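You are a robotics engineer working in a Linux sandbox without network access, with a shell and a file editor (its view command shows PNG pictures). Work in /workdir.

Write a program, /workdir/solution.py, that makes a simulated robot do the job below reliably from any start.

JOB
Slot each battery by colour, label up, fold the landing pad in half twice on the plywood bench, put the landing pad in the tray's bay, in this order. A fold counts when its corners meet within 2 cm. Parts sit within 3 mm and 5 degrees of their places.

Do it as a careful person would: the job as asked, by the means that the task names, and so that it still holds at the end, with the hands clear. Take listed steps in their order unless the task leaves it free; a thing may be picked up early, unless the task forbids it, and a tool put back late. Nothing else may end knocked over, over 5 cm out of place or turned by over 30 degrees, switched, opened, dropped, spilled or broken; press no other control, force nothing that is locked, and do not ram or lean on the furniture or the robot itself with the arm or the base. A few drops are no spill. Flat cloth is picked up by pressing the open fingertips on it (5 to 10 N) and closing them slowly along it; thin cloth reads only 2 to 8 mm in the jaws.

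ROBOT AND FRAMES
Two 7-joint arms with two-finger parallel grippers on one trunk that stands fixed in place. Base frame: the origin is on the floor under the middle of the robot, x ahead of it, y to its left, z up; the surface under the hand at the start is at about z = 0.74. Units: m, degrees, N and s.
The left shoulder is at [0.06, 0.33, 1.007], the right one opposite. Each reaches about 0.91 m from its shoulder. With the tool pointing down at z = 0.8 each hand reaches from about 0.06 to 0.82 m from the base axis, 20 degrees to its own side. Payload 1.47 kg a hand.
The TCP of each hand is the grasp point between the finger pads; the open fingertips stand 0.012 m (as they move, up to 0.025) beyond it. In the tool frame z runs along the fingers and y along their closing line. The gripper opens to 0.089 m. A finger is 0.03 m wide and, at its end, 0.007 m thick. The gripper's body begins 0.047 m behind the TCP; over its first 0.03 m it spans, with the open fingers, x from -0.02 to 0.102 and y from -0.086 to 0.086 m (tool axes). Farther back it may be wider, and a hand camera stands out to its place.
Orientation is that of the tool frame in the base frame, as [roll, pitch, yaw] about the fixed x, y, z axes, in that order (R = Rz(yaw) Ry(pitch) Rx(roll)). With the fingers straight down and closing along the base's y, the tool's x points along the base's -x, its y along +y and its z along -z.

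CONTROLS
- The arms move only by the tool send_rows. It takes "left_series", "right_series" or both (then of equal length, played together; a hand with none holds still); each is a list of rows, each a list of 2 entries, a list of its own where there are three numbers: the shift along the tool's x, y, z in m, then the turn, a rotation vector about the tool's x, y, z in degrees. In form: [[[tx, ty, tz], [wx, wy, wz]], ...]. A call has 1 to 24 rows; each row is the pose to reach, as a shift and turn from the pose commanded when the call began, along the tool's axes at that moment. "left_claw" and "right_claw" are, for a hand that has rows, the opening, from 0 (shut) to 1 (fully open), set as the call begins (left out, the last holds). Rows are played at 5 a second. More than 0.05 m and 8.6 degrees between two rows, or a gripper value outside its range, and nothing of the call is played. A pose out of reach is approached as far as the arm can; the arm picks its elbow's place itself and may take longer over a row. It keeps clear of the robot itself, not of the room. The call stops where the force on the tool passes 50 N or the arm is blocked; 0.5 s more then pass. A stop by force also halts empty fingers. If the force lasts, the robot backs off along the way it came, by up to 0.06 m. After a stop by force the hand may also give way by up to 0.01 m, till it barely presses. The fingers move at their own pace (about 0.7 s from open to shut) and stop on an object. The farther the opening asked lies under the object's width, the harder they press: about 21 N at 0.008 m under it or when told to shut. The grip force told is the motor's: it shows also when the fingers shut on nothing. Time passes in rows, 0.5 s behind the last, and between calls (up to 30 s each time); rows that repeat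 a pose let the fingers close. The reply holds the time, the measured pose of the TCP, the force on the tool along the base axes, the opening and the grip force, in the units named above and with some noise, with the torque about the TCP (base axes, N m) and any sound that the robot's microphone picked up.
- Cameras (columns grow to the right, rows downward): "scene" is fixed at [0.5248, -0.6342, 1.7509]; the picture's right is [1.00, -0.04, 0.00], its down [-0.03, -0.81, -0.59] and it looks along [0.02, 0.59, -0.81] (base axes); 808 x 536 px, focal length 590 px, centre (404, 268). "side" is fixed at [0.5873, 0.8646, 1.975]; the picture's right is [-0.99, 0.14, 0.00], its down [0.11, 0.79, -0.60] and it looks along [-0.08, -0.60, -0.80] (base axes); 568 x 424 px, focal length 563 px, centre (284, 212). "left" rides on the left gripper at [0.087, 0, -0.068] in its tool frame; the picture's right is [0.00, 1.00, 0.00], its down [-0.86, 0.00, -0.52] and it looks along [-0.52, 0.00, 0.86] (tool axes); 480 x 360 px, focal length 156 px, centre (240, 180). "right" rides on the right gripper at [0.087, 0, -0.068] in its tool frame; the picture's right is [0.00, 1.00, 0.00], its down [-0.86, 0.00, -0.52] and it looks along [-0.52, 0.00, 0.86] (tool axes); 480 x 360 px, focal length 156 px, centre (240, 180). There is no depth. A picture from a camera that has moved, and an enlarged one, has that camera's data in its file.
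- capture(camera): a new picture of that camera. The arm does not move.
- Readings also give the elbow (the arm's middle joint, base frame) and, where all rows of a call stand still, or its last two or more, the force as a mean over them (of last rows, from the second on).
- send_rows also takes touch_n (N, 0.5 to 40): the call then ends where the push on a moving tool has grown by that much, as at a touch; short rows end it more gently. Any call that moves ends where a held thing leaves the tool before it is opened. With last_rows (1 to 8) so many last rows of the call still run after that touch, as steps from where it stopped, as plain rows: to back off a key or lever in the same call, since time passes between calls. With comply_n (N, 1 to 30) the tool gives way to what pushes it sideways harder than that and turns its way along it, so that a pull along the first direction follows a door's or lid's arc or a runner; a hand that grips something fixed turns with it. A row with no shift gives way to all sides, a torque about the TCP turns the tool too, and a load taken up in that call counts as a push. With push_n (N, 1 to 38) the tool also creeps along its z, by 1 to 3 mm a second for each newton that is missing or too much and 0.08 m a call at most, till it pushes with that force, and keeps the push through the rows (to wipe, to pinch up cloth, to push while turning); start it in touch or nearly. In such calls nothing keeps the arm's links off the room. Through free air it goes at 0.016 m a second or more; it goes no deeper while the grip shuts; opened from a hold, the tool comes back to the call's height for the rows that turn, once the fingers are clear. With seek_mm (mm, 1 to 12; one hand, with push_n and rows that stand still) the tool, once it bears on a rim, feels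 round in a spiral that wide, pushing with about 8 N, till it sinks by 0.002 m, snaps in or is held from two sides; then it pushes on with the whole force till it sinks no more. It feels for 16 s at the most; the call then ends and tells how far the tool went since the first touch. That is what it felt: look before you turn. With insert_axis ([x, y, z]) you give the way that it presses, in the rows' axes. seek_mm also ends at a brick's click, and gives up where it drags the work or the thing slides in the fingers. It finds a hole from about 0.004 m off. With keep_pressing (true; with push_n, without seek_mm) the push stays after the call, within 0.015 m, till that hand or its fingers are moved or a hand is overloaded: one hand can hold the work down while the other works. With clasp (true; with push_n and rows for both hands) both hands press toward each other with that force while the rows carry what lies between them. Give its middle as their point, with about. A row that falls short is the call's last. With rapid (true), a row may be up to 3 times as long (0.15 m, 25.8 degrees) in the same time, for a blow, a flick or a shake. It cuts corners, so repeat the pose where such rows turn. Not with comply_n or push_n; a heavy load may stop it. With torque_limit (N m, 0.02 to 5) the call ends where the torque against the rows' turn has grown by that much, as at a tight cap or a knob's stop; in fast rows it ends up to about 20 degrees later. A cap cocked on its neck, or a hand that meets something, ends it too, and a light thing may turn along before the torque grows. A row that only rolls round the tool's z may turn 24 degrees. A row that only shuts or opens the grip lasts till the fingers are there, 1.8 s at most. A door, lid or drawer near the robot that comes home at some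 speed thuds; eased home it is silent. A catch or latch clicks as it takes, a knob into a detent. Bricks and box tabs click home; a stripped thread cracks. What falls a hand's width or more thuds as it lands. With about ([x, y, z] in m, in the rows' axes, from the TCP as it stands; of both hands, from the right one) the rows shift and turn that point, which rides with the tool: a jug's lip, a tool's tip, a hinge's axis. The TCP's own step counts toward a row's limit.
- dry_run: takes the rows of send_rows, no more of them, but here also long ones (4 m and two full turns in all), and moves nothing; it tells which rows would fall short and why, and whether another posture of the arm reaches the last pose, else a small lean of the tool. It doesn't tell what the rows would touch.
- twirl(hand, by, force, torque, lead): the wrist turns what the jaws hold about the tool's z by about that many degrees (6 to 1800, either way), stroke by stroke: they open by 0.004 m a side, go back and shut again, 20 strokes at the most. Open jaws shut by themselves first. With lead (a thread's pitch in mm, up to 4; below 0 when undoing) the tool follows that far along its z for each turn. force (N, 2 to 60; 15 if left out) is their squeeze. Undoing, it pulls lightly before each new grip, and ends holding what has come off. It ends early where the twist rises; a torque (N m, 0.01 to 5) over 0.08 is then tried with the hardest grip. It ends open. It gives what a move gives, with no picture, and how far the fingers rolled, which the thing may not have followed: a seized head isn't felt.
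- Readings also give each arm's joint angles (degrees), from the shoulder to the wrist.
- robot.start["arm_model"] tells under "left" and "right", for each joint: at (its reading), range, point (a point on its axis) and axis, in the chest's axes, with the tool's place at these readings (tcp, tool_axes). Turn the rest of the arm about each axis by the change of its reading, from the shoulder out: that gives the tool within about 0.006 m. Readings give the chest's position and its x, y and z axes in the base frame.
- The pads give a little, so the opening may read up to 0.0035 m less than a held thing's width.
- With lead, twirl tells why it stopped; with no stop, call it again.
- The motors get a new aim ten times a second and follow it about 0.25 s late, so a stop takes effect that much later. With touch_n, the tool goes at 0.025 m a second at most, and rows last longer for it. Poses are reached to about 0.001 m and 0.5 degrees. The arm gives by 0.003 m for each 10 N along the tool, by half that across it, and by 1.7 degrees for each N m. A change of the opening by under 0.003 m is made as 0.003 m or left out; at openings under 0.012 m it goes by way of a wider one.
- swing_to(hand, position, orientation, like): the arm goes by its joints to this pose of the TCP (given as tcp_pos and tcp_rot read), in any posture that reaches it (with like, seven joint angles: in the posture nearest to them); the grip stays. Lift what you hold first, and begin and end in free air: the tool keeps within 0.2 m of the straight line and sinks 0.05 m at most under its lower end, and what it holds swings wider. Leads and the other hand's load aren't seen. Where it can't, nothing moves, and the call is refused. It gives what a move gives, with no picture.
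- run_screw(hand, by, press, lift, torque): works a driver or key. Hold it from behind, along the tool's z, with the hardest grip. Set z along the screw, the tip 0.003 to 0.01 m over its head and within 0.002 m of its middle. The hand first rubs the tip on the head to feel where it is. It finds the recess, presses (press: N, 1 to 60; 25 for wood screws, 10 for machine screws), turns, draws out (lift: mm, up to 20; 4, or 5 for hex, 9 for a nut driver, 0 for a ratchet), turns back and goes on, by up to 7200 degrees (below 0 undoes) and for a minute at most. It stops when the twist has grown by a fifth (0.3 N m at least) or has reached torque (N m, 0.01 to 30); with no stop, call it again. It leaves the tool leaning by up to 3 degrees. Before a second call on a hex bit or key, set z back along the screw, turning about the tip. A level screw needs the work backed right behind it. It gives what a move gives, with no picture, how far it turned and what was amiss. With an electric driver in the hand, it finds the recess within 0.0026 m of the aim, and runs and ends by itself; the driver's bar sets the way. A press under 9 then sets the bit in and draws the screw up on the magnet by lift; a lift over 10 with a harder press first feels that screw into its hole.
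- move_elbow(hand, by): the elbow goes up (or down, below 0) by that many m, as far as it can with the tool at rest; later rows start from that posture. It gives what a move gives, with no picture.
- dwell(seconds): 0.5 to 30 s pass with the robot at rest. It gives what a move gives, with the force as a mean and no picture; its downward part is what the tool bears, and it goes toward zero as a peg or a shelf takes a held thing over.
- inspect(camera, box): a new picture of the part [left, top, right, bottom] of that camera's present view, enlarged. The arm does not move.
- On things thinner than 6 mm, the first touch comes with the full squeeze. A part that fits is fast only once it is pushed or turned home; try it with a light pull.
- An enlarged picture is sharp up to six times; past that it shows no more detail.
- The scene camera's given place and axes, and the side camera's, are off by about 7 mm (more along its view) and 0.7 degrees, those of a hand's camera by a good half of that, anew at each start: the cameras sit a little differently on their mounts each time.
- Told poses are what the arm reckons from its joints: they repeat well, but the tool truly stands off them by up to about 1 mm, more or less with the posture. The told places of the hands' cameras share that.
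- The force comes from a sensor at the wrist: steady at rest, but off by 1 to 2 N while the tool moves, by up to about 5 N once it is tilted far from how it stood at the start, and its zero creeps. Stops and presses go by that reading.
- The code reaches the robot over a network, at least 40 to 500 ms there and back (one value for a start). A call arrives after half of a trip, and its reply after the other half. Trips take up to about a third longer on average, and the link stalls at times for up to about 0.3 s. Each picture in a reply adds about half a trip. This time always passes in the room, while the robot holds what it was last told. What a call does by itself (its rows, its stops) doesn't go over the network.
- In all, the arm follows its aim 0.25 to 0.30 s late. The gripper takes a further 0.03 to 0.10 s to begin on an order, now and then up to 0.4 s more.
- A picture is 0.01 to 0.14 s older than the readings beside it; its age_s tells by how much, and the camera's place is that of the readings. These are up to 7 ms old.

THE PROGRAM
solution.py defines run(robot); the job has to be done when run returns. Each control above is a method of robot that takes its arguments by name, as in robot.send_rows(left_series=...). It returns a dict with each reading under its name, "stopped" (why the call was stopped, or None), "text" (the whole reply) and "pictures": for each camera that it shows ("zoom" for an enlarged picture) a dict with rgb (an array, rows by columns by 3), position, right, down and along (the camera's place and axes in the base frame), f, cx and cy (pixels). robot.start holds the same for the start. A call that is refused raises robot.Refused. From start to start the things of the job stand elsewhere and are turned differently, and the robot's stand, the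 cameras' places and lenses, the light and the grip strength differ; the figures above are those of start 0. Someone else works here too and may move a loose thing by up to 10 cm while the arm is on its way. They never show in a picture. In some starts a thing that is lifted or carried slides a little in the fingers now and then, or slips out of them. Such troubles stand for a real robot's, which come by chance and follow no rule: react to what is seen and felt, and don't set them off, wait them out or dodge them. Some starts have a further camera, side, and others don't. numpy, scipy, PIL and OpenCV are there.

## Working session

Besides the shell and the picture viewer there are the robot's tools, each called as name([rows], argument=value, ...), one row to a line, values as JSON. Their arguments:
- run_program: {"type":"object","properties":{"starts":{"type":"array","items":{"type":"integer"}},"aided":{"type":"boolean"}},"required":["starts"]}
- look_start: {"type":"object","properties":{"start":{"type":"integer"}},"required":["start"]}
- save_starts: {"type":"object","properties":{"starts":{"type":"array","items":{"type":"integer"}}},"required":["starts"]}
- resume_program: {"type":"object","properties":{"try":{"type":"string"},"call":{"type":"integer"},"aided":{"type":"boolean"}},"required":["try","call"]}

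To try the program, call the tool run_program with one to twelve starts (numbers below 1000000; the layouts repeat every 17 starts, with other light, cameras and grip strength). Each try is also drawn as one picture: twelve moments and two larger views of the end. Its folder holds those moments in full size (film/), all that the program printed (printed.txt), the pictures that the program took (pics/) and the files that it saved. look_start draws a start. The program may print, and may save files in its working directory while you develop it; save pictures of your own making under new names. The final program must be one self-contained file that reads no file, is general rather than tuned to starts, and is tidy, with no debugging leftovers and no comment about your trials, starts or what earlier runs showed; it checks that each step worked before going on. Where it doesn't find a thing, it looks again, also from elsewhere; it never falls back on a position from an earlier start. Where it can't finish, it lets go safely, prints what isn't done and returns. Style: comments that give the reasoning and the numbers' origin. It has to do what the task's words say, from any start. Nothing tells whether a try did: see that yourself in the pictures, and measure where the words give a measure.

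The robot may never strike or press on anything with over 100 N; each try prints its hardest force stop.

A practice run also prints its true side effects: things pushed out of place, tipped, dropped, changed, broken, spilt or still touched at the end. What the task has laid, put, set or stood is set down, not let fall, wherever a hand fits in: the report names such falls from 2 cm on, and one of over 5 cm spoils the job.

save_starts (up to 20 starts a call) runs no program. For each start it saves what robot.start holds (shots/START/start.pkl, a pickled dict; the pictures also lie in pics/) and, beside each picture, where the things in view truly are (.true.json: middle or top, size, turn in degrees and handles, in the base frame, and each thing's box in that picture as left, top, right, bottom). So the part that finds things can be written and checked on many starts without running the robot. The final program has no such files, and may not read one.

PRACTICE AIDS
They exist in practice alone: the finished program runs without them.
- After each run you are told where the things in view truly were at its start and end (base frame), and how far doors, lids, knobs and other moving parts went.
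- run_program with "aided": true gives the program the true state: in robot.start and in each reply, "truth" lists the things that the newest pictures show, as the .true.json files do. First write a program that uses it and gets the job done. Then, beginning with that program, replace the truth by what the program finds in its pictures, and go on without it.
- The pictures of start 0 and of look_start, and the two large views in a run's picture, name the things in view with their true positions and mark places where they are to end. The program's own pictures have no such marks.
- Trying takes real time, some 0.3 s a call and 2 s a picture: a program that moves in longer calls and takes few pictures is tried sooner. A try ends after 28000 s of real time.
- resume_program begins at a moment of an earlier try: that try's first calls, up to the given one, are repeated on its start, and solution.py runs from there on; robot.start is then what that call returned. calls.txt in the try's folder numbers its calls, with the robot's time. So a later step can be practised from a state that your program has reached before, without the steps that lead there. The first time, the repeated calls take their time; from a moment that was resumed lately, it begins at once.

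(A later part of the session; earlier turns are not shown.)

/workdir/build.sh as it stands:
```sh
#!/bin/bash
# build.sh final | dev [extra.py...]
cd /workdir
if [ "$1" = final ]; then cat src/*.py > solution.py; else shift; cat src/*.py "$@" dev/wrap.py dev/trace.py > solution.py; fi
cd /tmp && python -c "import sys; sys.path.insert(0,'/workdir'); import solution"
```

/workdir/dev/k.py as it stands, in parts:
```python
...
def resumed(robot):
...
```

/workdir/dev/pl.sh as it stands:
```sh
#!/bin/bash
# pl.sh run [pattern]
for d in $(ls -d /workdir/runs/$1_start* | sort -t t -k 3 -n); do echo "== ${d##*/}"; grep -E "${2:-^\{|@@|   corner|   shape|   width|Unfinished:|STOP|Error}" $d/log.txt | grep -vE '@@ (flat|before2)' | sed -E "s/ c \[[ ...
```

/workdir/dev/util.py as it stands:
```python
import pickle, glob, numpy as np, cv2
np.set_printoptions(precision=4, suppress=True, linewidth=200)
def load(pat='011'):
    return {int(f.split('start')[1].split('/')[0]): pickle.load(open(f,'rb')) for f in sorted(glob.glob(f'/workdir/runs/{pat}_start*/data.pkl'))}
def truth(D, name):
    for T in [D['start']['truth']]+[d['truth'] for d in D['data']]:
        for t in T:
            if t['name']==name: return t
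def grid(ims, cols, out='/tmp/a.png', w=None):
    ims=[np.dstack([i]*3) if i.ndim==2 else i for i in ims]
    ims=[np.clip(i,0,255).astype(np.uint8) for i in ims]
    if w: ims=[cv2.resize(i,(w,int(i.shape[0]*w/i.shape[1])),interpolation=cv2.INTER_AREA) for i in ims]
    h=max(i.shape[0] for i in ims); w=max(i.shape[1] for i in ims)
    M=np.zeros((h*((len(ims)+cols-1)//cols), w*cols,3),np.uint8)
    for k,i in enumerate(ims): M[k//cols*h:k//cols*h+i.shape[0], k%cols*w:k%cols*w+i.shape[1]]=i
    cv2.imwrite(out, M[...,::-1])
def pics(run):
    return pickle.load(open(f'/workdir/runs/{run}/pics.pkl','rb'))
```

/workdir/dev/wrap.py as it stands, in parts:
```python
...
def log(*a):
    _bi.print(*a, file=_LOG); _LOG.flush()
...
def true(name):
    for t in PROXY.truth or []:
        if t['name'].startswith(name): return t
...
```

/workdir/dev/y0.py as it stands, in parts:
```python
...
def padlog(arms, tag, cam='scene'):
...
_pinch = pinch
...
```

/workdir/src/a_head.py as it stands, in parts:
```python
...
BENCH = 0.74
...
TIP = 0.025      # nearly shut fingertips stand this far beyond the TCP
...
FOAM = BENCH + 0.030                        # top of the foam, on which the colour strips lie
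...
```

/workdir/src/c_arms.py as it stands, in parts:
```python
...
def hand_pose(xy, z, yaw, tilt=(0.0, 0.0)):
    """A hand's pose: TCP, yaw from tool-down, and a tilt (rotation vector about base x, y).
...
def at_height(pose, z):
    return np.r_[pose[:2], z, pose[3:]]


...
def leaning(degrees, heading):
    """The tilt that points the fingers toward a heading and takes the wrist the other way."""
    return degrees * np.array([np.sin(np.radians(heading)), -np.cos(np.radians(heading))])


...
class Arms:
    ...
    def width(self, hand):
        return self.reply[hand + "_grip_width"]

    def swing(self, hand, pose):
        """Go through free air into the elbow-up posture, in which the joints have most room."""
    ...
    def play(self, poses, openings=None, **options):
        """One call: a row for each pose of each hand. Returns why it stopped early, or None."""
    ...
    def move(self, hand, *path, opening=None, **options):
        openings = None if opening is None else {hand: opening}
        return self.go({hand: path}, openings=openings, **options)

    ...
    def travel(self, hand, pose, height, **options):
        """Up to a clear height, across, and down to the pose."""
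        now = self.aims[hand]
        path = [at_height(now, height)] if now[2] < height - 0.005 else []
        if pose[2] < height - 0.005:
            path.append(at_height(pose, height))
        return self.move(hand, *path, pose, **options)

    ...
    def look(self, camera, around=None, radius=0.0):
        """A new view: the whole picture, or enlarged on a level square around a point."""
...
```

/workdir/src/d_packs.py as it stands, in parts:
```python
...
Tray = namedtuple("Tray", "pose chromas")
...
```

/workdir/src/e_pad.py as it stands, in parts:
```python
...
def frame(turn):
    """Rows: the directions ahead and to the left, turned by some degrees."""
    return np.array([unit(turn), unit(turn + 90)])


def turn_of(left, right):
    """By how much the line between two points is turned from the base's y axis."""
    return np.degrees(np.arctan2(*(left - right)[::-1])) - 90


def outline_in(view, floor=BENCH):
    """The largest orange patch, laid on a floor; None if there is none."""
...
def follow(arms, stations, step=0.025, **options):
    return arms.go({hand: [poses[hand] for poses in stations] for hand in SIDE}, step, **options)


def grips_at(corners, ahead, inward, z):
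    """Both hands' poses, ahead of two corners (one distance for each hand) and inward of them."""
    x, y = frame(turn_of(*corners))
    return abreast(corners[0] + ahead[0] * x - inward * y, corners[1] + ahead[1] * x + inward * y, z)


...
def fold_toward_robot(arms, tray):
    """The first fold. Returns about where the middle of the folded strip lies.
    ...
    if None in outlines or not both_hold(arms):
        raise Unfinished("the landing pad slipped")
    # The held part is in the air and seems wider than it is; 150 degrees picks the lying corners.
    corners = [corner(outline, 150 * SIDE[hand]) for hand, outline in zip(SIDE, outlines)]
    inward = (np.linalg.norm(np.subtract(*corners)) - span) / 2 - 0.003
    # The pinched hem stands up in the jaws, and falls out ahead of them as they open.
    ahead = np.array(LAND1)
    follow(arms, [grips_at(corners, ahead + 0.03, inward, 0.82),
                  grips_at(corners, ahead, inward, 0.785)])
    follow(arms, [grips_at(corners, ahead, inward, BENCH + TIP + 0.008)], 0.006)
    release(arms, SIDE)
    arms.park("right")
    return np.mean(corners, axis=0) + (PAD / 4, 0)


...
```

```bash
cd /workdir; for r in 023 024 025; do dev/pl.sh $r; done
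```

```text
== 023_start26
{ahead: (0.025,0.025),z: 0.782}
@@ laid [[519,355,843],[519,32,844],[346,24,741],[350,358,741]] open 0.64 top 0.855 d03,d12 197 201 max 387
   corner err [ 2.25 -0.75] [3.25 4.75]
   width 0.002 0.0024 [0.3771 0.3431] [0.3742 0.0426]
@@ over [[377,358,757],[373,30,760],[346,24,741],[350,358,741]] open 0.5 top 0.769 d03,d12 31 34 max 336
@@ open [[353,360,741],[366,28,743],[346,24,741],[349,358,741]] open 0.5 top 0.757 d03,d12 4 20 max 336
@@ landed [[353,360,741],[366,28,743],[346,24,741],[349,358,741]] open 0.5 top 0.757 d03,d12 4 20 max 336
== 024_start26
{ahead: (0.035,0.035),z: 0.778,o: 0.03,fwd: 0.015,iron: 0.06}
@@ laid [[519,355,843],[519,32,844],[346,24,741],[350,358,741]] open 0.64 top 0.855 d03,d12 197 201 max 387
   corner err [ 2.25 -0.75] [3.25 4.75]
   width 0.002 0.0024 [0.3871 0.3431] [0.3843 0.0425]
@@ over [[387,358,754],[383,29,756],[346,24,741],[350,358,741]] open 0.52 top 0.765 d03,d12 39 40 max 337
@@ open [[364,360,741],[380,29,742],[346,24,741],[350,358,741]] open 0.52 top 0.754 d03,d12 14 34 max 336
@@ landed [[364,360,741],[380,29,742],[346,24,741],[350,358,741]] open 0.52 top 0.754 d03,d12 14 34 max 336
== 025_start26
{ahead: (0.003,0.003),z: 0.773,o: 0.04,fwd: -0.02}
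@@ laid [[519,355,843],[519,32,844],[346,24,741],[350,358,741]] open 0.64 top 0.855 d03,d12 197 201 max 387
   corner err [ 2.25 -0.75] [3.25 4.75]
   width 0.002 0.0024 [0.3551 0.3434] [0.3522 0.0428]
@@ over [[355,359,748],[351,30,751],[346,24,741],[350,358,741]] open 0.49 top 0.76 d03,d12 9 13 max 335
@@ open [[353,360,747],[350,28,744],[346,24,741],[354,359,741]] open 0.49 top 0.756 d03,d12 6 6 max 336
@@ landed [[338,361,741],[341,27,741],[346,24,741],[352,359,741]] open 0.5 top 0.754 d03,d12 14 6 max 337
```

```bash
cd /workdir && sed -i 's/^YC, LAND1, \(.*\) = 0, (0.022, 0.012),/YC, LAND1, \1 = 0, (0.025, 0.010),/' src/e_pad.py && python - <<'E'
s=open('/workdir/src/e_pad.py').read()
s=s.replace('''                  grips_at(corners, ahead, inward, 0.785)])
    follow(arms, [grips_at(corners, ahead, inward, BENCH + TIP + 0.008)], 0.006)
''','''                  grips_at(corners, ahead, inward, 0.79)])
    follow(arms, [grips_at(corners, ahead, inward, BENCH + TIP + 0.017)], 0.006)
''')
open('/workdir/src/e_pad.py','w').write(s)
E
cat > dev/y2.py <<'E'
def trial(arms, tilt=0, force=7, xm=0.075, w=0.04, out=0.007, sweep=0.5):
    hand = 'left'
    C = TRUE[0]
    A, B = C[3, :2], C[2, :2]
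    turn = turn_of(A, B); x, y = frame(turn)
    along = A @ x + xm
    arms.travel(hand, hand_pose(along * x + (A @ y - 0.015) * y, 0.83, 180 + turn), 0.83, opening=w)
    o = outline_in(arms.look(hand, np.r_[arms.aims[hand][:2], BENCH], 0.07))
    edge = (o.points[np.abs(o.points @ x - along) < 0.015] @ y).max()
    pose = hand_pose(along * x + (edge + out - w / 2) * y, 0.8, 180 + turn, leaning(tilt, turn - 90))
    pose[:2] += TIP * np.sin(np.radians(tilt)) * y
    arms.move(hand, pose)
    _pinch(arms, {hand: pose}, w, -y * w * sweep, force=force)
    low = arms.aims[hand].copy(); w0 = arms.width(hand); low[4:] = 0
    arms.move(hand, at_height(low, 0.835) + np.r_[-0.02 * y, np.zeros(4)], step=0.015)
    w1 = arms.width(hand)
    arms.robot.capture(camera='left'); L = np.array(true('landing')['own_corners'])
    rel = lambda c: (1000 * np.r_[frame(turn) @ (c[:2] - low[:2]), c[2] - 0.81]).round().astype(int).tolist()
    arms.move(hand, at_height(low, 0.78), step=0.02)
    at = lambda d, z: at_height(low, z) + np.r_[d * y, np.zeros(4)]
    arms.play({hand: [at(0.0075, 0.779), at(0.015, 0.779)]}, {hand: 0.03})
    arms.move(hand, at(w + 0.02, 0.78), at(w + 0.02, 0.82), step=0.012)
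    arms.robot.capture(camera='left'); N = TRUE[0] = np.array(true('landing')['own_corners'])
    r = lambda v: (1000 * v).round().astype(int).tolist()
    log('@@ T', tilt, force, xm, w, out, sweep, '| edge', round(1000 * (edge - A @ y)), 'pre', r(C[0] - C[3]), 'w', w0, w1, 'C0', rel(L[0]), 'C3', rel(L[3]), 'moved', r(N[3] - C[3]))
TRUE = [None]
TRIALS = [dict(tilt=4, force=10), dict(tilt=4, w=0.047), dict(tilt=4, w=0.06), dict(), dict(tilt=4, xm=0.06), dict(tilt=4, sweep=0, w=0.045), dict(tilt=7, w=0.043), dict(tilt=4, w=0.054)]
def DEV(robot):
    arms, start = resumed(robot)
    TRUE[0] = padlog(arms, 'start')
    for t in TRIALS: trial(arms, **t)
E
./build.sh dev dev/y0.py dev/k.py dev/y2.py
```

```text
(no output)
```

resume_program(try="021_start26", call=60, aided=true)

```text
start 26: the program ran to its end; ended at 257 s after 132 calls; force stops 1, the hardest at 65 N; side effects: none; picture: runs/026_start26/film.png
truly, at the start (base frame, m): green flight pack middle [0.628, -0.166, 0.756], turned -98.0 degrees; pink flight pack middle [0.574, -0.06, 0.756], turned -69.0 degrees; white flight pack middle [0.532, -0.152, 0.756], turned -82.0 degrees; blue flight pack middle [0.639, -0.023, 0.756], turned -81.0 degrees; landing pad middle [0.697, 0.206, 0.741], its own corners [[0.58, 0.405, 0.741], [0.503, 0.086, 0.741], [0.825, 0.014, 0.741], [0.759, 0.216, 0.741]], 88% lying open; plywood bench top [0.625, -0.275, 0.74], turned -90.0 degrees; tray's bay top [0.714, -0.4, 0.744], turned -90.0 degrees; grey field tray middle [0.67, -0.4, 0.758], turned -90.0 degrees
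truly, at the end (base frame, m): green flight pack middle [0.628, -0.166, 0.756], turned -98.0 degrees; pink flight pack middle [0.574, -0.06, 0.756], turned -69.0 degrees; white flight pack middle [0.532, -0.152, 0.756], turned -82.0 degrees; blue flight pack middle [0.639, -0.023, 0.756], turned -81.0 degrees; landing pad middle [0.451, 0.323, 0.739], its own corners [[0.402, 0.454, 0.68], [0.374, 0.176, 0.742], [0.368, 0.151, 0.741], [0.362, 0.441, 0.693]], 49% lying open; plywood bench top [0.625, -0.275, 0.74], turned -90.0 degrees; tray's bay top [0.714, -0.4, 0.744], turned -90.0 degrees; white lead middle [0.6, 0.585, 0.742]; white plug middle [0.698, 0.545, 0.746], turned -90.0 degrees; yellow lead middle [0.6, 0.73, 0.742]; white plug middle [0.698, 0.625, 0.746], turned -90.0 degrees; yellow plug middle [0.698, 0.69, 0.746], turned -90.0 degrees; grey field tray middle [0.67, -0.4, 0.758], turned -90.0 degrees; yellow plug middle [0.698, 0.77, 0.746], turned -90.0 degrees
```

```bash
cd /workdir; dev/pl.sh 026
```

```text
== 026_start26
@@ start [[357,359,742],[359,27,742],[337,24,741],[350,358,741]] open 0.5 top 0.755 d03,d12 7 22 max 336
@@ T 4 10 0.075 0.04 0.007 0.5 | edge -2 pre [7,1,1] w 0.0048 0.0016 C0 [-70,-7,-24] C3 [-63,32,-69] moved [8,-2,0]
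@@ T 4 7 0.075 0.047 0.007 0.5 | edge -5 pre [6,6,2] w 0.0084 0.002 C0 [-51,13,6] C3 [-64,39,-69] moved [7,-3,0]
@@ T 4 7 0.075 0.06 0.007 0.5 | edge -8 pre [5,7,0] w 0.0032 0.0032 C0 [-58,-33,24] C3 [-78,-34,10] moved [7,6,0]
@@ T 0 7 0.075 0.04 0.007 0.5 | edge 1 pre [11,8,0] w 0.0032 0.0024 C0 [-47,12,-4] C3 [-74,31,-69] moved [-2,16,0]
@@ T 4 7 0.06 0.04 0.007 0.5 | edge 9 pre [11,10,0] w 0.004 0.0024 C0 [-51,-5,6] C3 [-59,17,-69] moved [1,-2,0]
@@ T 4 7 0.075 0.045 0.007 0 | edge 6 pre [10,15,2] w 0.0108 0.01 C0 [-61,6,2] C3 [-73,24,-69] moved [1,57,0]
#109 228.8  [pinch<trial<DEV] {push_n: 7,left_claw: 0.0} l: [0.4478,0.4172,0.7639] [175.5,-0.7,-0.1] F[-0.9,0.1,-0.2] w0.0404/0.2 STOP row 2 (left hand): the force on the
@@ T 7 7 0.075 0.043 0.007 0.5 | edge 4 pre [24,20,-7] w 0.0404 0.0028 C0 [-38,5,38] C3 [-42,13,-36] moved [-10,5,-43]
@@ T 4 7 0.075 0.054 0.007 0.5 | edge 25 pre [48,24,-21] w 0.0028 0.0024 C0 [-57,1,-24] C3 [-72,32,-112] moved [0,6,-5]
```

```bash
cd /workdir && W=200 dev/pl.sh 017 '^\{|@@ (before2|lift2|over2|fold2)|   width ' | cut -c1-200; W=200 dev/pl.sh 016 '^\{|@@ (lift2|over2|fold2)|   width '
```

```text
== 017_start1
== 017_start2
== 017_start4
== 017_start5
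== 017_start7
== 017_start8
== 017_start14
== 016_start1
{z2: 0.8,land2: 0.035,open2: 0.06}
   width 0.0027
@@ lift2 [[384,299,768],[371,-20,742],[359,-23,741],[405,289,778]] open 0.43 top 0.807 d03,d12 25 12 max 324
@@ over2 [[396,62,743],[368,-19,742],[359,-23,741],[398,47,746]] open 0.23 top 0.797 d03,d12 15 10 max 93
@@ fold2 [[386,61,744],[367,-19,742],[359,-23,741],[399,45,744]] open 0.24 top 0.789 d03,d12 21 9 max 88
== 016_start3
{z2: 0.778,land2: 0.05,iron: 0.08}
   width 0.0027
@@ lift2 [[340,233,754],[349,261,745],[501,237,741],[352,316,776]] open 0.18 top 0.803 d03,d12 87 154 max 172
@@ over2 [[349,226,753],[347,275,758],[479,294,741],[369,300,766]] open 0.13 top 0.784 d03,d12 78 134 max 147
@@ fold2 [[385,163,741],[373,228,756],[500,251,741],[405,229,791]] open 0.15 top 0.791 d03,d12 85 130 max 145
== 016_start4
{xm: 0.035,w2: 0.05,z2: 0.778,land2: 0.04,iron: 0.07}
   width 0.004
@@ lift2 [[352,300,793],[344,0,748],[359,-2,741],[378,278,779]] open 0.42 top 0.806 d03,d12 37 17 max 307
@@ over2 [[345,58,761],[346,2,754],[362,-1,741],[372,39,749]] open 0.23 top 0.775 d03,d12 35 21 max 65
@@ fold2 [[344,-19,757],[336,-4,742],[361,-4,741],[381,8,755]] open 0.24 top 0.765 d03,d12 46 25 max 48
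== 016_start5
{kind: diag,yaw0: 135,yaw1: 45,land: (0.015,0.025)}
   width 0.0032
@@ lift2 [[352,260,782],[368,313,796],[490,241,741],[377,355,748]] open 0.15 top 0.817 d03,d12 104 152 max 161
@@ over2 [[390,321,765],[452,313,766],[399,237,743],[501,297,741]] open 0.16 top 0.79 d03,d12 116 95 max 118
@@ fold2 [[380,322,764],[449,330,761],[399,237,745],[509,285,741]] open 0.18 top 0.786 d03,d12 136 107 max 136
== 016_start9
{kind: diag,lean1: 50,land: (0.015,0.025),z2: 0.765}
   width 0.0056
@@ lift2 [[387,294,783],[347,340,796],[498,267,741],[389,323,741]] open 0.17 top 0.814 d03,d12 51 177 max 177
@@ over2 [[437,331,778],[446,354,830],[415,291,741],[458,354,742]] open 0.13 top 0.83 d03,d12 48 113 max 113
@@ fold2 [[419,358,763],[475,400,765],[415,292,743],[461,345,743]] open 0.2 top 0.789 d03,d12 48 125 max 125
== 016_start10
{kind: near,lean1: 50,land: (0.03,0.025),z2: 0.765}
   width 0.0024
@@ lift2 [[383,301,793],[348,-13,742],[328,-22,741],[383,300,780]] open 0.46 top 0.806 d03,d12 13 22 max 332
@@ over2 [[366,10,793],[338,-16,742],[328,-22,741],[366,19,784]] open 0.22 top 0.799 d03,d12 13 12 max 72
@@ fold2 [[315,-26,745],[338,-17,742],[328,-22,741],[318,-17,741]] open 0.23 top 0.786 d03,d12 10 11 max 25
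== 016_start14
{kind: near,yaw0: 90,yaw1: 90,land: (0.03,0.025)}
   width 0.004
@@ lift2 [[400,297,798],[406,330,829],[501,289,741],[383,336,787]] open 0.14 top 0.829 d03,d12 44 136 max 136
@@ over2 [[486,332,770],[489,366,801],[431,314,741],[472,368,767]] open 0.12 top 0.801 d03,d12 39 98 max 98
@@ fold2 [[499,329,766],[514,368,794],[425,314,741],[483,369,794]] open 0.14 top 0.795 d03,d12 51 117 max 117
== 016_start16
{z2: 0.785,land2: 0.05,iron: 0.08,tilt2: 45}
```

```bash
cd /workdir && python - <<'E'
import sys; sys.path.insert(0,'dev')
from util import *
ims=[]
for r in ('016_start10','016_start4'):
    P=pics(r); ks=sorted(P)
    for n in ks[-6:]:
        im=cv2.resize(P[n]['pic']['rgb'],(480,360),interpolation=cv2.INTER_AREA); cv2.putText(im,f'{r} #{n} {P[n]["cam"]}',(3,14),0,0.45,(0,255,255)); ims.append(im)
grid(ims,3)
E
```

```text
(no output)
```

View /tmp/a.png

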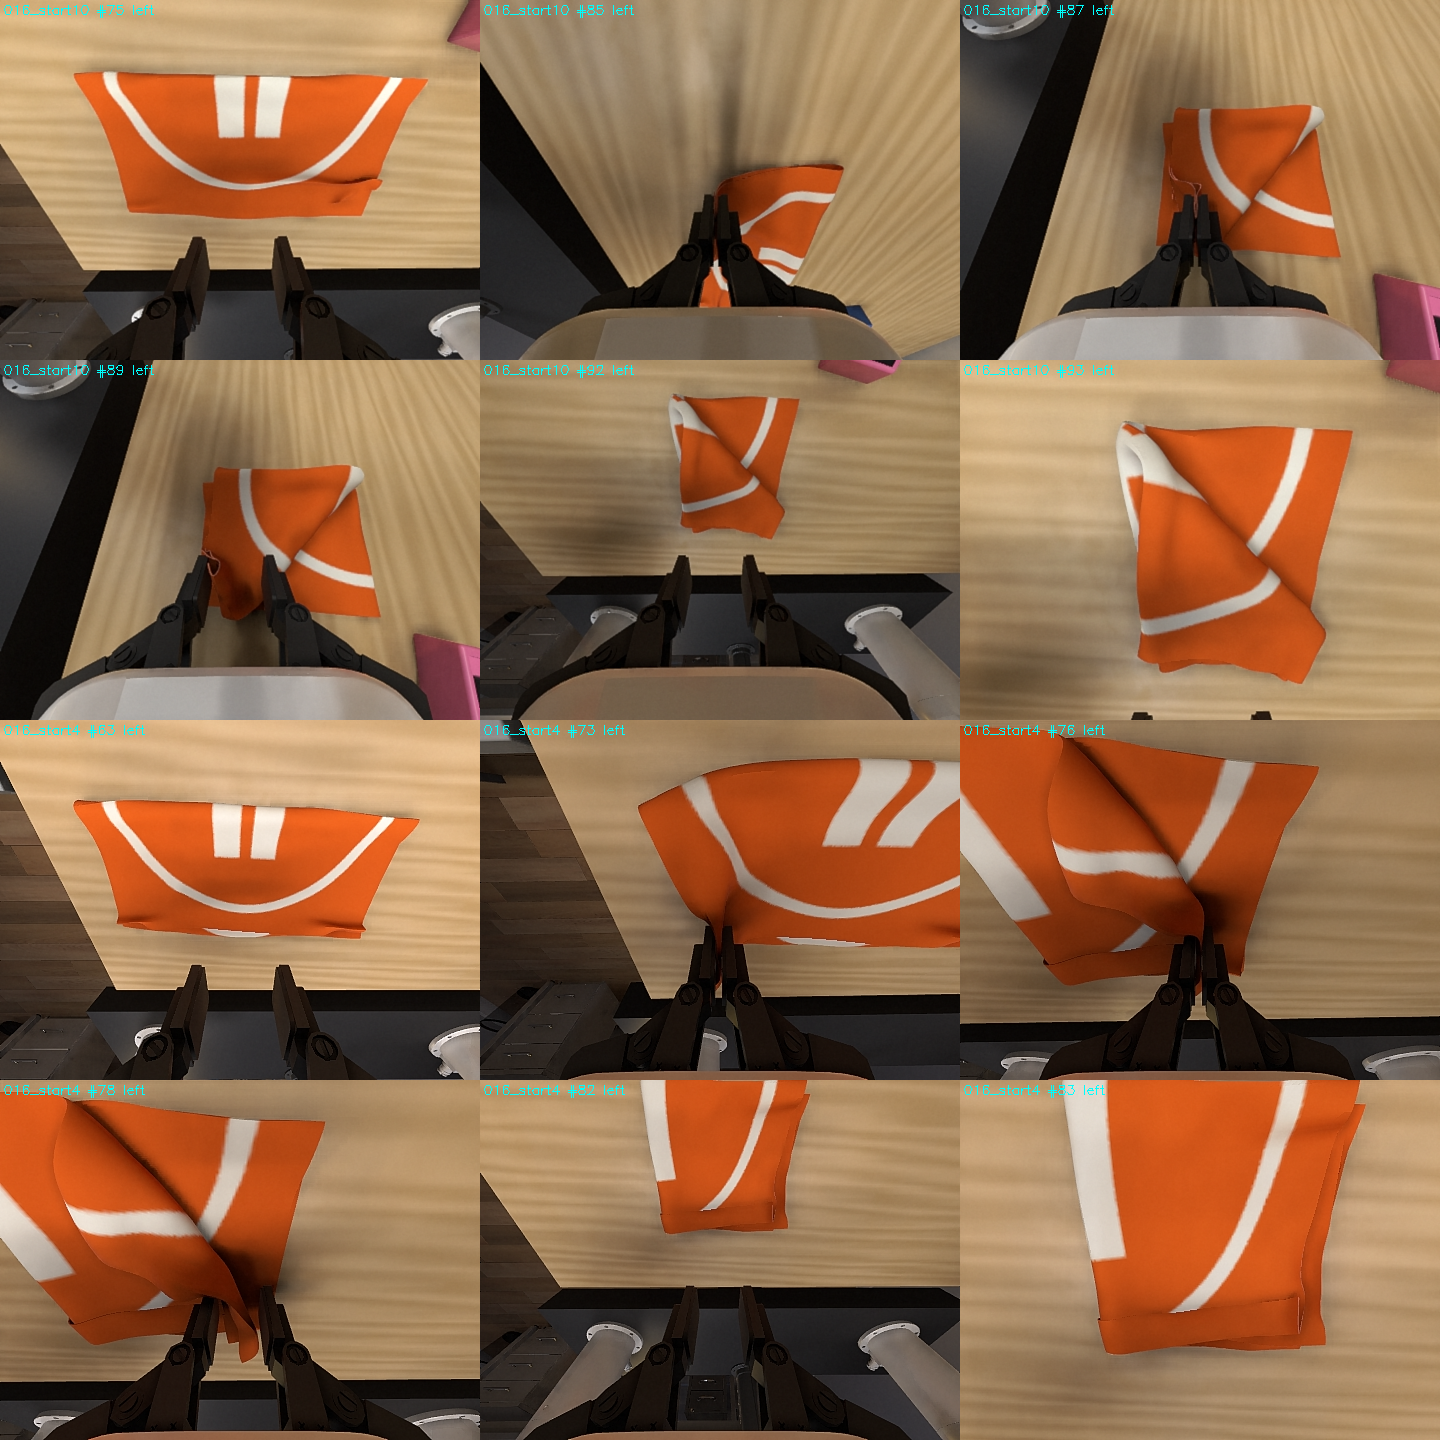

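```bash
cd /workdir && cat > dev/y2.py <<'E'
KINDS = dict(
 A=dict(xm=0.014, w=0.04, out=0.005, sweep=0),
 E=dict(xm=0.014, w=0.06, out=0.005, sweep=0),
 F=dict(xm=0.07, w=0.062, out=0.007, sweep=0.5),
 G=dict(xm=0.07, w=0.048, out=-0.005, sweep=0.5),
 H=dict(xm=0.07, w=0.062, out=0.007, sweep=0),
 D=dict(xm=0.04, w=0.062, out=0.007, sweep=0.5),
)
def trial(arms, name, xm, w, out, sweep, force=7):
    hand = 'left'
    C = TRUE[0]
    A, B = C[3, :2], C[2, :2]
    turn = turn_of(A, B); x, y = frame(turn)
    along = A @ x + xm
    arms.travel(hand, hand_pose(along * x + (A @ y - 0.015) * y, 0.81, 180 + turn), 0.81, opening=w)
    o = outline_in(arms.look(hand, np.r_[arms.aims[hand][:2], BENCH], 0.07))
    edge = (o.points[np.abs(o.points @ x - along) < 0.015] @ y).max()
    pose = hand_pose(along * x + (edge + out - w / 2) * y, 0.79, 180 + turn)
    arms.move(hand, pose)
    _pinch(arms, {hand: pose}, w, -y * w * sweep, force=force)
    low = arms.aims[hand].copy(); w0 = arms.width(hand)
    arms.move(hand, at_height(low, 0.835) + np.r_[-0.02 * y, np.zeros(4)], step=0.015)
    w1 = arms.width(hand)
    arms.robot.capture(camera='left'); L = np.array(true('landing')['own_corners'])
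    rel = lambda c: (1000 * np.r_[frame(turn) @ (c[:2] - low[:2]), c[2] - 0.81]).round().astype(int).tolist()
    at = lambda d, z: at_height(low, z) + np.r_[d * y, np.zeros(4)]
    arms.move(hand, at(0, 0.785), step=0.02)
    arms.play({hand: [at(w * sweep / 2, 0.785), at(w * sweep, 0.785), at(w * sweep, 0.81)]}, {hand: w})
    arms.robot.capture(camera='left'); N = TRUE[0] = np.array(true('landing')['own_corners'])
    r = lambda v: (1000 * v).round().astype(int).tolist()
    log('@@ T', name, '| edge', round(1000 * (edge - A @ y)), 'pre', r(C[0] - C[3]), 'w', w0, w1, 'C0', rel(L[0]), 'C3', rel(L[3]), 'moved', r(N[3] - C[3]))
TRUE = [None]
ORDER = {18: 'FAGE', 21: 'GFAH', 22: 'AFHG', 23: 'FEDA', 26: 'HAFG', 27: 'DFEA', 31: 'EGFA', 33: 'FGAD'}
def quick(robot):
    global YC
    arms, start = resumed(robot)
    arms.swing("left", hand_pose((0.36, 0.45), 1.0, 90)); arms.swing("right", hand_pose((0.36, -0.35), 1.0, -90))
    t = true('grey')['centre']
    YC = max(t['centre'][1] for t in PROXY.truth if 'pack' in t['name']) + 0.21
    return arms, start, Tray(np.array([t[0] - 0.164, t[1], FOAM, 0, 0]), None)
def DEV(robot):
    arms, start, tray = quick(robot)
    fold_toward_robot(arms, tray)
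    TRUE[0] = np.array(true('landing')['own_corners'])
    for k in ORDER[start]: trial(arms, k, **KINDS[k])
E
./build.sh dev dev/y0.py dev/k.py dev/y2.py
```

```text
(no output)
```

run_program(starts=[18,21,22,23,26,27,31,33], aided=true)

```text
start 18: the program ran to its end; ended at 114 s after 92 calls; force stops 0; side effects: none; picture: runs/027_start18/film.png
truly, at the start (base frame, m): green flight pack middle [0.621, -0.187, 0.756], turned -103.0 degrees; pink flight pack middle [0.532, -0.118, 0.756], turned -58.0 degrees; white flight pack middle [0.527, -0.215, 0.756], turned -88.0 degrees; blue flight pack middle [0.633, -0.062, 0.756], turned -109.0 degrees; landing pad middle [0.607, 0.151, 0.741], its own corners [[0.469, 0.335, 0.741], [0.428, 0.01, 0.741], [0.757, -0.026, 0.741], [0.668, 0.167, 0.741]], 88% lying open; plywood bench top [0.625, -0.325, 0.74], turned -90.0 degrees; tray's bay top [0.714, -0.45, 0.744], turned -90.0 degrees; grey field tray middle [0.67, -0.45, 0.758], turned -90.0 degrees
truly, at the end (base frame, m): green flight pack middle [0.621, -0.187, 0.756], turned -103.0 degrees; pink flight pack middle [0.532, -0.118, 0.756], turned -58.0 degrees; white flight pack middle [0.527, -0.215, 0.756], turned -88.0 degrees; blue flight pack middle [0.633, -0.062, 0.756], turned -109.0 degrees; landing pad middle [0.417, 0.175, 0.743], its own corners [[0.353, 0.336, 0.745], [0.322, 0.026, 0.741], [0.327, 0.013, 0.741], [0.359, 0.322, 0.746]], 48% lying open; plywood bench top [0.625, -0.325, 0.74], turned -90.0 degrees; tray's bay top [0.714, -0.45, 0.744], turned -90.0 degrees; white lead middle [0.6, 0.535, 0.742]; grey field tray middle [0.67, -0.45, 0.758], turned -90.0 degrees; yellow lead middle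 [0.6, 0.68, 0.742]

start 21: the program ran to its end; ended at 119 s after 92 calls; force stops 0; side effects: none; picture: runs/027_start21/film.png
truly, at the start (base frame, m): green flight pack middle [0.646, -0.225, 0.756], turned -112.0 degrees; pink flight pack middle [0.568, -0.121, 0.756], turned -112.0 degrees; white flight pack middle [0.572, -0.218, 0.756], turned -120.0 degrees; blue flight pack middle [0.651, -0.054, 0.756], turned -75.0 degrees; landing pad middle [0.671, 0.148, 0.741], its own corners [[0.517, 0.318, 0.741], [0.507, -0.009, 0.741], [0.837, -0.014, 0.741], [0.73, 0.169, 0.741]], 88% lying open; plywood bench top [0.625, -0.325, 0.74], turned -90.0 degrees; tray's bay top [0.714, -0.45, 0.744], turned -90.0 degrees; grey field tray middle [0.67, -0.45, 0.758], turned -90.0 degrees
truly, at the end (base frame, m): green flight pack middle [0.646, -0.225, 0.756], turned -112.0 degrees; pink flight pack middle [0.568, -0.121, 0.756], turned -112.0 degrees; white flight pack middle [0.572, -0.218, 0.756], turned -120.0 degrees; blue flight pack middle [0.651, -0.054, 0.756], turned -75.0 degrees; landing pad middle [0.43, 0.19, 0.744], its own corners [[0.385, 0.354, 0.741], [0.342, 0.037, 0.742], [0.345, 0.028, 0.741], [0.368, 0.332, 0.741]], 47% lying open; plywood bench top [0.625, -0.325, 0.74], turned -90.0 degrees; tray's bay top [0.714, -0.45, 0.744], turned -90.0 degrees; white lead middle [0.6, 0.535, 0.742]; white plug middle [0.698, 0.495, 0.746], turned -90.0 degrees; grey field tray middle [0.67, -0.45, 0.758], turned -90.0 degrees; white plug middle [0.698, 0.575, 0.746], turned -90.0 degrees; yellow lead middle [0.6, 0.68, 0.742]; yellow plug middle [0.698, 0.64, 0.746], turned -90.0 degrees

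start 22: the program ran to its end; ended at 146 s after 92 calls; force stops 0; side effects: none; picture: runs/027_start22/film.png
truly, at the start (base frame, m): green flight pack middle [0.632, -0.166, 0.756], turned -82.0 degrees; pink flight pack middle [0.542, -0.04, 0.756], turned -106.0 degrees; white flight pack middle [0.557, -0.144, 0.756], turned -87.0 degrees; blue flight pack middle [0.64, -0.029, 0.756], turned -72.0 degrees; landing pad middle [0.617, 0.171, 0.741], its own corners [[0.452, 0.332, 0.741], [0.462, 0.005, 0.741], [0.792, 0.02, 0.741], [0.674, 0.196, 0.741]], 89% lying open; plywood bench top [0.625, -0.275, 0.74], turned -90.0 degrees; tray's bay top [0.714, -0.4, 0.744], turned -90.0 degrees; grey field tray middle [0.67, -0.4, 0.758], turned -90.0 degrees
truly, at the end (base frame, m): green flight pack middle [0.632, -0.166, 0.756], turned -82.0 degrees; pink flight pack middle [0.542, -0.04, 0.756], turned -106.0 degrees; white flight pack middle [0.557, -0.144, 0.756], turned -87.0 degrees; blue flight pack middle [0.64, -0.029, 0.756], turned -72.0 degrees; landing pad middle [0.424, 0.207, 0.746], its own corners [[0.37, 0.362, 0.741], [0.337, 0.061, 0.743], [0.342, 0.047, 0.741], [0.362, 0.32, 0.742]], 44% lying open; plywood bench top [0.625, -0.275, 0.74], turned -90.0 degrees; tray's bay top [0.714, -0.4, 0.744], turned -90.0 degrees; white lead middle [0.6, 0.585, 0.742]; grey field tray middle [0.67, -0.4, 0.758], turned -90.0 degrees; white plug middle [0.698, 0.545, 0.746], turned -90.0 degrees; white plug middle [0.698, 0.625, 0.746], turned -90.0 degrees; yellow lead middle [0.6, 0.73, 0.742]

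start 23: the program ran to its end; ended at 126 s after 93 calls; force stops 0; side effects: none; picture: runs/027_start23/film.png
truly, at the start (base frame, m): green flight pack middle [0.635, -0.203, 0.756], turned -100.0 degrees; pink flight pack middle [0.571, -0.061, 0.756], turned -113.0 degrees; white flight pack middle [0.563, -0.204, 0.756], turned -72.0 degrees; blue flight pack middle [0.666, -0.069, 0.756], turned -88.0 degrees; landing pad middle [0.719, 0.181, 0.741], its own corners [[0.604, 0.38, 0.741], [0.525, 0.063, 0.741], [0.847, -0.012, 0.741], [0.782, 0.19, 0.741]], 89% lying open; plywood bench top [0.625, -0.325, 0.74], turned -90.0 degrees; tray's bay top [0.714, -0.45, 0.744], turned -90.0 degrees; grey field tray middle [0.67, -0.45, 0.758], turned -90.0 degrees
truly, at the end (base frame, m): green flight pack middle [0.635, -0.203, 0.756], turned -100.0 degrees; pink flight pack middle [0.571, -0.061, 0.756], turned -113.0 degrees; white flight pack middle [0.563, -0.204, 0.756], turned -72.0 degrees; blue flight pack middle [0.666, -0.069, 0.756], turned -88.0 degrees; landing pad middle [0.409, 0.196, 0.744], its own corners [[0.338, 0.346, 0.742], [0.315, 0.048, 0.741], [0.329, 0.028, 0.741], [0.339, 0.347, 0.741]], 47% lying open; plywood bench top [0.625, -0.325, 0.74], turned -90.0 degrees; tray's bay top [0.714, -0.45, 0.744], turned -90.0 degrees; grey field tray middle [0.67, -0.45, 0.758], turned -90.0 degrees

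start 26: the program ran to its end; ended at 129 s after 92 calls; force stops 0; side effects: none; picture: runs/027_start26/film.png
truly, at the start (base frame, m): green flight pack middle [0.628, -0.166, 0.756], turned -98.0 degrees; pink flight pack middle [0.574, -0.06, 0.756], turned -69.0 degrees; white flight pack middle [0.532, -0.152, 0.756], turned -82.0 degrees; blue flight pack middle [0.639, -0.023, 0.756], turned -81.0 degrees; landing pad middle [0.697, 0.206, 0.741], its own corners [[0.58, 0.405, 0.741], [0.503, 0.086, 0.741], [0.825, 0.014, 0.741], [0.759, 0.216, 0.741]], 88% lying open; plywood bench top [0.625, -0.275, 0.74], turned -90.0 degrees; tray's bay top [0.714, -0.4, 0.744], turned -90.0 degrees; grey field tray middle [0.67, -0.4, 0.758], turned -90.0 degrees
truly, at the end (base frame, m): green flight pack middle [0.628, -0.166, 0.756], turned -98.0 degrees; pink flight pack middle [0.574, -0.06, 0.756], turned -69.0 degrees; white flight pack middle [0.532, -0.152, 0.756], turned -82.0 degrees; blue flight pack middle [0.639, -0.023, 0.756], turned -81.0 degrees; landing pad middle [0.428, 0.22, 0.744], its own corners [[0.377, 0.387, 0.741], [0.343, 0.068, 0.742], [0.347, 0.056, 0.741], [0.373, 0.385, 0.741]], 47% lying open; plywood bench top [0.625, -0.275, 0.74], turned -90.0 degrees; tray's bay top [0.714, -0.4, 0.744], turned -90.0 degrees; white lead middle [0.6, 0.585, 0.742]; white plug middle [0.698, 0.545, 0.746], turned -90.0 degrees; grey field tray middle [0.67, -0.4, 0.758], turned -90.0 degrees; white plug middle [0.698, 0.625, 0.746], turned -90.0 degrees; yellow lead middle [0.6, 0.73, 0.742]; yellow plug middle [0.698, 0.69, 0.746], turned -90.0 degrees

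start 27: the program ran to its end; ended at 108 s after 93 calls; force stops 0; side effects: none; picture: runs/027_start27/film.png
truly, at the start (base frame, m): green flight pack middle [0.656, -0.137, 0.756], turned -112.0 degrees; pink flight pack middle [0.53, -0.078, 0.756], turned -102.0 degrees; white flight pack middle [0.553, -0.178, 0.756], turned -111.0 degrees; blue flight pack middle [0.66, -0.048, 0.756], turned -76.0 degrees; landing pad middle [0.682, 0.2, 0.741], its own corners [[0.487, 0.322, 0.741], [0.566, 0.004, 0.741], [0.885, 0.089, 0.741], [0.733, 0.237, 0.741]], 89% lying open; plywood bench top [0.625, -0.275, 0.74], turned -90.0 degrees; tray's bay top [0.714, -0.4, 0.744], turned -90.0 degrees; grey field tray middle [0.67, -0.4, 0.758], turned -90.0 degrees
truly, at the end (base frame, m): green flight pack middle [0.656, -0.137, 0.756], turned -112.0 degrees; pink flight pack middle [0.53, -0.078, 0.756], turned -102.0 degrees; white flight pack middle [0.553, -0.178, 0.756], turned -111.0 degrees; blue flight pack middle [0.66, -0.048, 0.756], turned -76.0 degrees; landing pad middle [0.412, 0.205, 0.743], its own corners [[0.34, 0.363, 0.754], [0.324, 0.052, 0.744], [0.329, 0.039, 0.741], [0.337, 0.364, 0.741]], 49% lying open; plywood bench top [0.625, -0.275, 0.74], turned -90.0 degrees; tray's bay top [0.714, -0.4, 0.744], turned -90.0 degrees; white lead middle [0.6, 0.585, 0.742]; grey field tray middle [0.67, -0.4, 0.758], turned -90.0 degrees; white plug middle [0.698, 0.545, 0.746], turned -90.0 degrees

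start 31: the program ran to its end; ended at 120 s after 92 calls; force stops 0; side effects: none; picture: runs/027_start31/film.png
truly, at the start (base frame, m): green flight pack middle [0.667, -0.139, 0.756], turned -65.0 degrees; pink flight pack middle [0.577, -0.002, 0.756], turned -84.0 degrees; white flight pack middle [0.567, -0.124, 0.756], turned -118.0 degrees; blue flight pack middle [0.652, -0.018, 0.756], turned -95.0 degrees; landing pad middle [0.6, 0.225, 0.741], its own corners [[0.468, 0.414, 0.741], [0.416, 0.091, 0.741], [0.743, 0.043, 0.741], [0.661, 0.239, 0.741]], 88% lying open; plywood bench top [0.625, -0.275, 0.74], turned -90.0 degrees; tray's bay top [0.714, -0.4, 0.744], turned -90.0 degrees; grey field tray middle [0.67, -0.4, 0.758], turned -90.0 degrees
truly, at the end (base frame, m): green flight pack middle [0.667, -0.139, 0.756], turned -65.0 degrees; pink flight pack middle [0.577, -0.002, 0.756], turned -84.0 degrees; white flight pack middle [0.567, -0.124, 0.756], turned -118.0 degrees; blue flight pack middle [0.652, -0.018, 0.756], turned -95.0 degrees; landing pad middle [0.419, 0.241, 0.743], its own corners [[0.355, 0.409, 0.741], [0.327, 0.088, 0.742], [0.324, 0.081, 0.741], [0.37, 0.398, 0.741]], 48% lying open; plywood bench top [0.625, -0.275, 0.74], turned -90.0 degrees; tray's bay top [0.714, -0.4, 0.744], turned -90.0 degrees; white lead middle [0.6, 0.585, 0.742]; grey field tray middle [0.67, -0.4, 0.758], turned -90.0 degrees; white plug middle [0.698, 0.545, 0.746], turned -90.0 degrees

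start 33: the program ran to its end; ended at 107 s after 92 calls; force stops 0; side effects: none; picture: runs/027_start33/film.png
truly, at the start (base frame, m): green flight pack middle [0.624, -0.235, 0.756], turned -59.0 degrees; pink flight pack middle [0.532, -0.066, 0.756], turned -104.0 degrees; white flight pack middle [0.52, -0.178, 0.756], turned -109.0 degrees; blue flight pack middle [0.669, -0.097, 0.756], turned -101.0 degrees; landing pad middle [0.601, 0.171, 0.741], its own corners [[0.435, 0.331, 0.741], [0.447, 0.003, 0.741], [0.777, 0.021, 0.741], [0.658, 0.197, 0.741]], 88% lying open; plywood bench top [0.625, -0.325, 0.74], turned -90.0 degrees; tray's bay top [0.714, -0.45, 0.744], turned -90.0 degrees; grey field tray middle [0.67, -0.45, 0.758], turned -90.0 degrees
truly, at the end (base frame, m): green flight pack middle [0.624, -0.235, 0.756], turned -59.0 degrees; pink flight pack middle [0.532, -0.066, 0.756], turned -104.0 degrees; white flight pack middle [0.52, -0.178, 0.756], turned -109.0 degrees; blue flight pack middle [0.669, -0.097, 0.756], turned -101.0 degrees; landing pad middle [0.421, 0.16, 0.743], its own corners [[0.346, 0.301, 0.741], [0.331, 0.005, 0.741], [0.337, -0.002, 0.741], [0.353, 0.299, 0.741]], 48% lying open; plywood bench top [0.625, -0.325, 0.74], turned -90.0 degrees; tray's bay top [0.714, -0.45, 0.744], turned -90.0 degrees; white lead middle [0.6, 0.535, 0.742]; grey field tray middle [0.67, -0.45, 0.758], turned -90.0 degrees; white plug middle [0.698, 0.495, 0.746], turned -90.0 degrees; white plug middle [0.698, 0.575, 0.746], turned -90.0 degrees; yellow lead middle [0.6, 0.68, 0.742]
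```

```bash
cd /workdir; dev/pl.sh 027
```

```text
== 027_start18
   width 0.0032 0.004
@@ fold_toward_robot [[352,314,742],[343,-22,742],[340,-24,741],[350,311,741]] open 0.5 top 0.756 d03,d12 4 4 max 338
@@ T F | edge -3 pre [2,3,1] w 0.0032 0.0032 C0 [-28,29,-4] C3 [-26,20,-8] moved [13,4,0]
@@ T A | edge 3 pre [-4,6,0] w 0.0029 0.0023 C0 [-29,-14,-2] C3 [-18,25,-69] moved [-3,14,0]
@@ T G | edge -6 pre [-13,-3,0] w 0.0032 0.0029 C0 [-50,26,10] C3 [-51,6,14] moved [10,-5,0]
@@ T E | edge 2 pre [-8,7,0] w 0.006 0.0029 C0 [-30,-19,-1] C3 [-22,-20,-4] moved [-11,-2,5]
== 027_start21
   width 0.0039 0.0031
@@ fold_toward_robot [[349,323,741],[341,-10,743],[343,-14,741],[352,321,741]] open 0.49 top 0.756 d03,d12 4 5 max 337
@@ T G | edge -4 pre [-3,2,0] w 0.0031 0.0027 C0 [-61,5,17] C3 [-60,0,-20] moved [8,-32,0]
@@ T F | edge 10 pre [2,28,0] w 0.0082 0.0074 C0 [-69,17,7] C3 [-71,2,-9] moved [5,0,0]
@@ T A | edge 37 pre [6,39,0] w 0.0039 0.002 C0 [-13,-20,12] C3 [-15,-3,-69] moved [0,21,0]
@@ T H | edge 11 pre [1,29,0] w 0.0047 0.0027 C0 [-62,20,4] C3 [-70,-2,-5] moved [3,22,0]
== 027_start22
   width 0.0048 0.0024
@@ fold_toward_robot [[353,349,741],[339,14,745],[339,9,741],[355,345,741]] open 0.5 top 0.756 d03,d12 4 6 max 340
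@@ T A | edge 2 pre [-2,4,0] w 0.0032 0.0024 C0 [-26,-20,-2] C3 [-13,28,-69] moved [2,15,0]
@@ T F | edge -3 pre [-11,-7,0] w 0.0035 0.0035 C0 [-44,29,-2] C3 [-36,19,-1] moved [17,4,0]
@@ T H | edge -10 pre [-16,6,0] w 0.0035 0.0035 C0 [-61,30,-12] C3 [-49,28,-8] moved [-3,23,0]
@@ T G | edge -33 pre [-7,10,0] w 0.0032 0.0024 C0 [-71,26,-36] C3 [-67,16,-58] moved [-9,-67,1]
== 027_start23
   width 0.0024 0.0024
@@ fold_toward_robot [[350,317,745],[340,-19,742],[340,-22,741],[350,313,741]] open 0.49 top 0.756 d03,d12 6 3 max 339
@@ T F | edge 7 pre [0,4,4] w 0.0092 0.002 C0 [-53,17,21] C3 [-65,52,-69] moved [4,4,0]
@@ T E | edge 4 pre [4,6,6] w 0.0088 0.0082 C0 [-14,-16,0] C3 [-13,28,-69] moved [0,9,0]
@@ T D | edge 5 pre [-3,9,0] w 0.0031 0.0031 C0 [-45,-17,6] C3 [-37,-16,-4] moved [-8,-6,0]
@@ T A | edge 3 pre [1,2,0] w 0.0041 0.0041 C0 [-15,-18,-2] C3 [-14,-19,-3] moved [-7,27,0]
== 027_start26
   width 0.0044 0.004
@@ fold_toward_robot [[353,351,742],[344,27,741],[345,12,741],[350,348,741]] open 0.5 top 0.757 d03,d12 4 15 max 339
@@ T H | edge -2 pre [3,3,1] w 0.0024 0.0024 C0 [-42,23,-5] C3 [-48,44,-69] moved [10,24,0]
@@ T A | edge 1 pre [15,0,0] w 0.0092 0.0088 C0 [-11,-17,0] C3 [-13,20,-69] moved [0,6,0]
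@@ T F | edge -1 pre [-3,3,0] w 0.0032 0.0032 C0 [-48,30,-7] C3 [-36,28,-9] moved [23,2,0]
@@ T G | edge 6 pre [-16,10,0] w 0.0044 0.004 C0 [-68,25,-5] C3 [-64,17,0] moved [-10,5,0]
== 027_start27
   width 0.0037 0.0024
@@ fold_toward_robot [[353,329,742],[343,-4,745],[342,-9,741],[351,327,741]] open 0.49 top 0.756 d03,d12 3 6 max 338
@@ T D | edge -2 pre [2,2,1] w 0.0037 0.0037 C0 [-30,3,-1] C3 [-26,-8,-2] moved [0,-3,0]
@@ T F | edge 4 pre [-2,10,5] w 0.0041 0.0037 C0 [-58,18,1] C3 [-59,10,3] moved [5,8,0]
@@ T E | edge 9 pre [-2,11,0] w 0.0048 0.0031 C0 [-20,-19,-2] C3 [-15,-20,-3] moved [-9,13,0]
@@ T A | edge 10 pre [0,10,0] w 0.0105 0.0095 C0 [-17,-17,-3] C3 [-20,-18,-4] moved [-10,19,0]
== 027_start31
   width 0.0028 0.0048
@@ fold_toward_robot [[352,373,742],[342,38,742],[336,37,741],[350,372,741]] open 0.5 top 0.756 d03,d12 2 6 max 336
@@ T E | edge 0 pre [2,1,1] w 0.0104 0.0104 C0 [-17,-21,8] C3 [-15,38,-69] moved [1,15,0]
@@ T G | edge 1 pre [-3,-4,5] w 0.01 0.0092 C0 [-71,-21,13] C3 [-51,45,-69] moved [6,6,0]
@@ T F | edge -13 pre [4,-14,1] w 0.004 0.0028 C0 [-71,2,21] C3 [-37,24,-20] moved [16,2,1]
@@ T A | edge -2 pre [-11,-7,-1] w 0.0036 0.0032 C0 [-31,-9,8] C3 [-15,-20,-3] moved [-3,3,-1]
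== 027_start33
   width 0.0024 0.0035
@@ fold_toward_robot [[352,312,746],[341,-25,742],[341,-27,741],[352,308,741]] open 0.5 top 0.756 d03,d12 6 2 max 339
@@ T F | edge -3 pre [0,4,5] w 0.0028 0.0028 C0 [-30,31,1] C3 [-30,21,-2] moved [13,3,0]
@@ T G | edge -14 pre [-7,8,1] w 0.0035 0.0035 C0 [-51,37,6] C3 [-45,30,2] moved [-2,1,0]
@@ T A | edge 3 pre [-3,9,0] w 0.0024 0.0024 C0 [-28,-16,-3] C3 [-22,21,-69] moved [-8,10,0]
@@ T D | edge -1 pre [-8,1,4] w 0.0091 0.0088 C0 [-50,-20,12] C3 [-41,-10,-3] moved [-2,-23,0]
```

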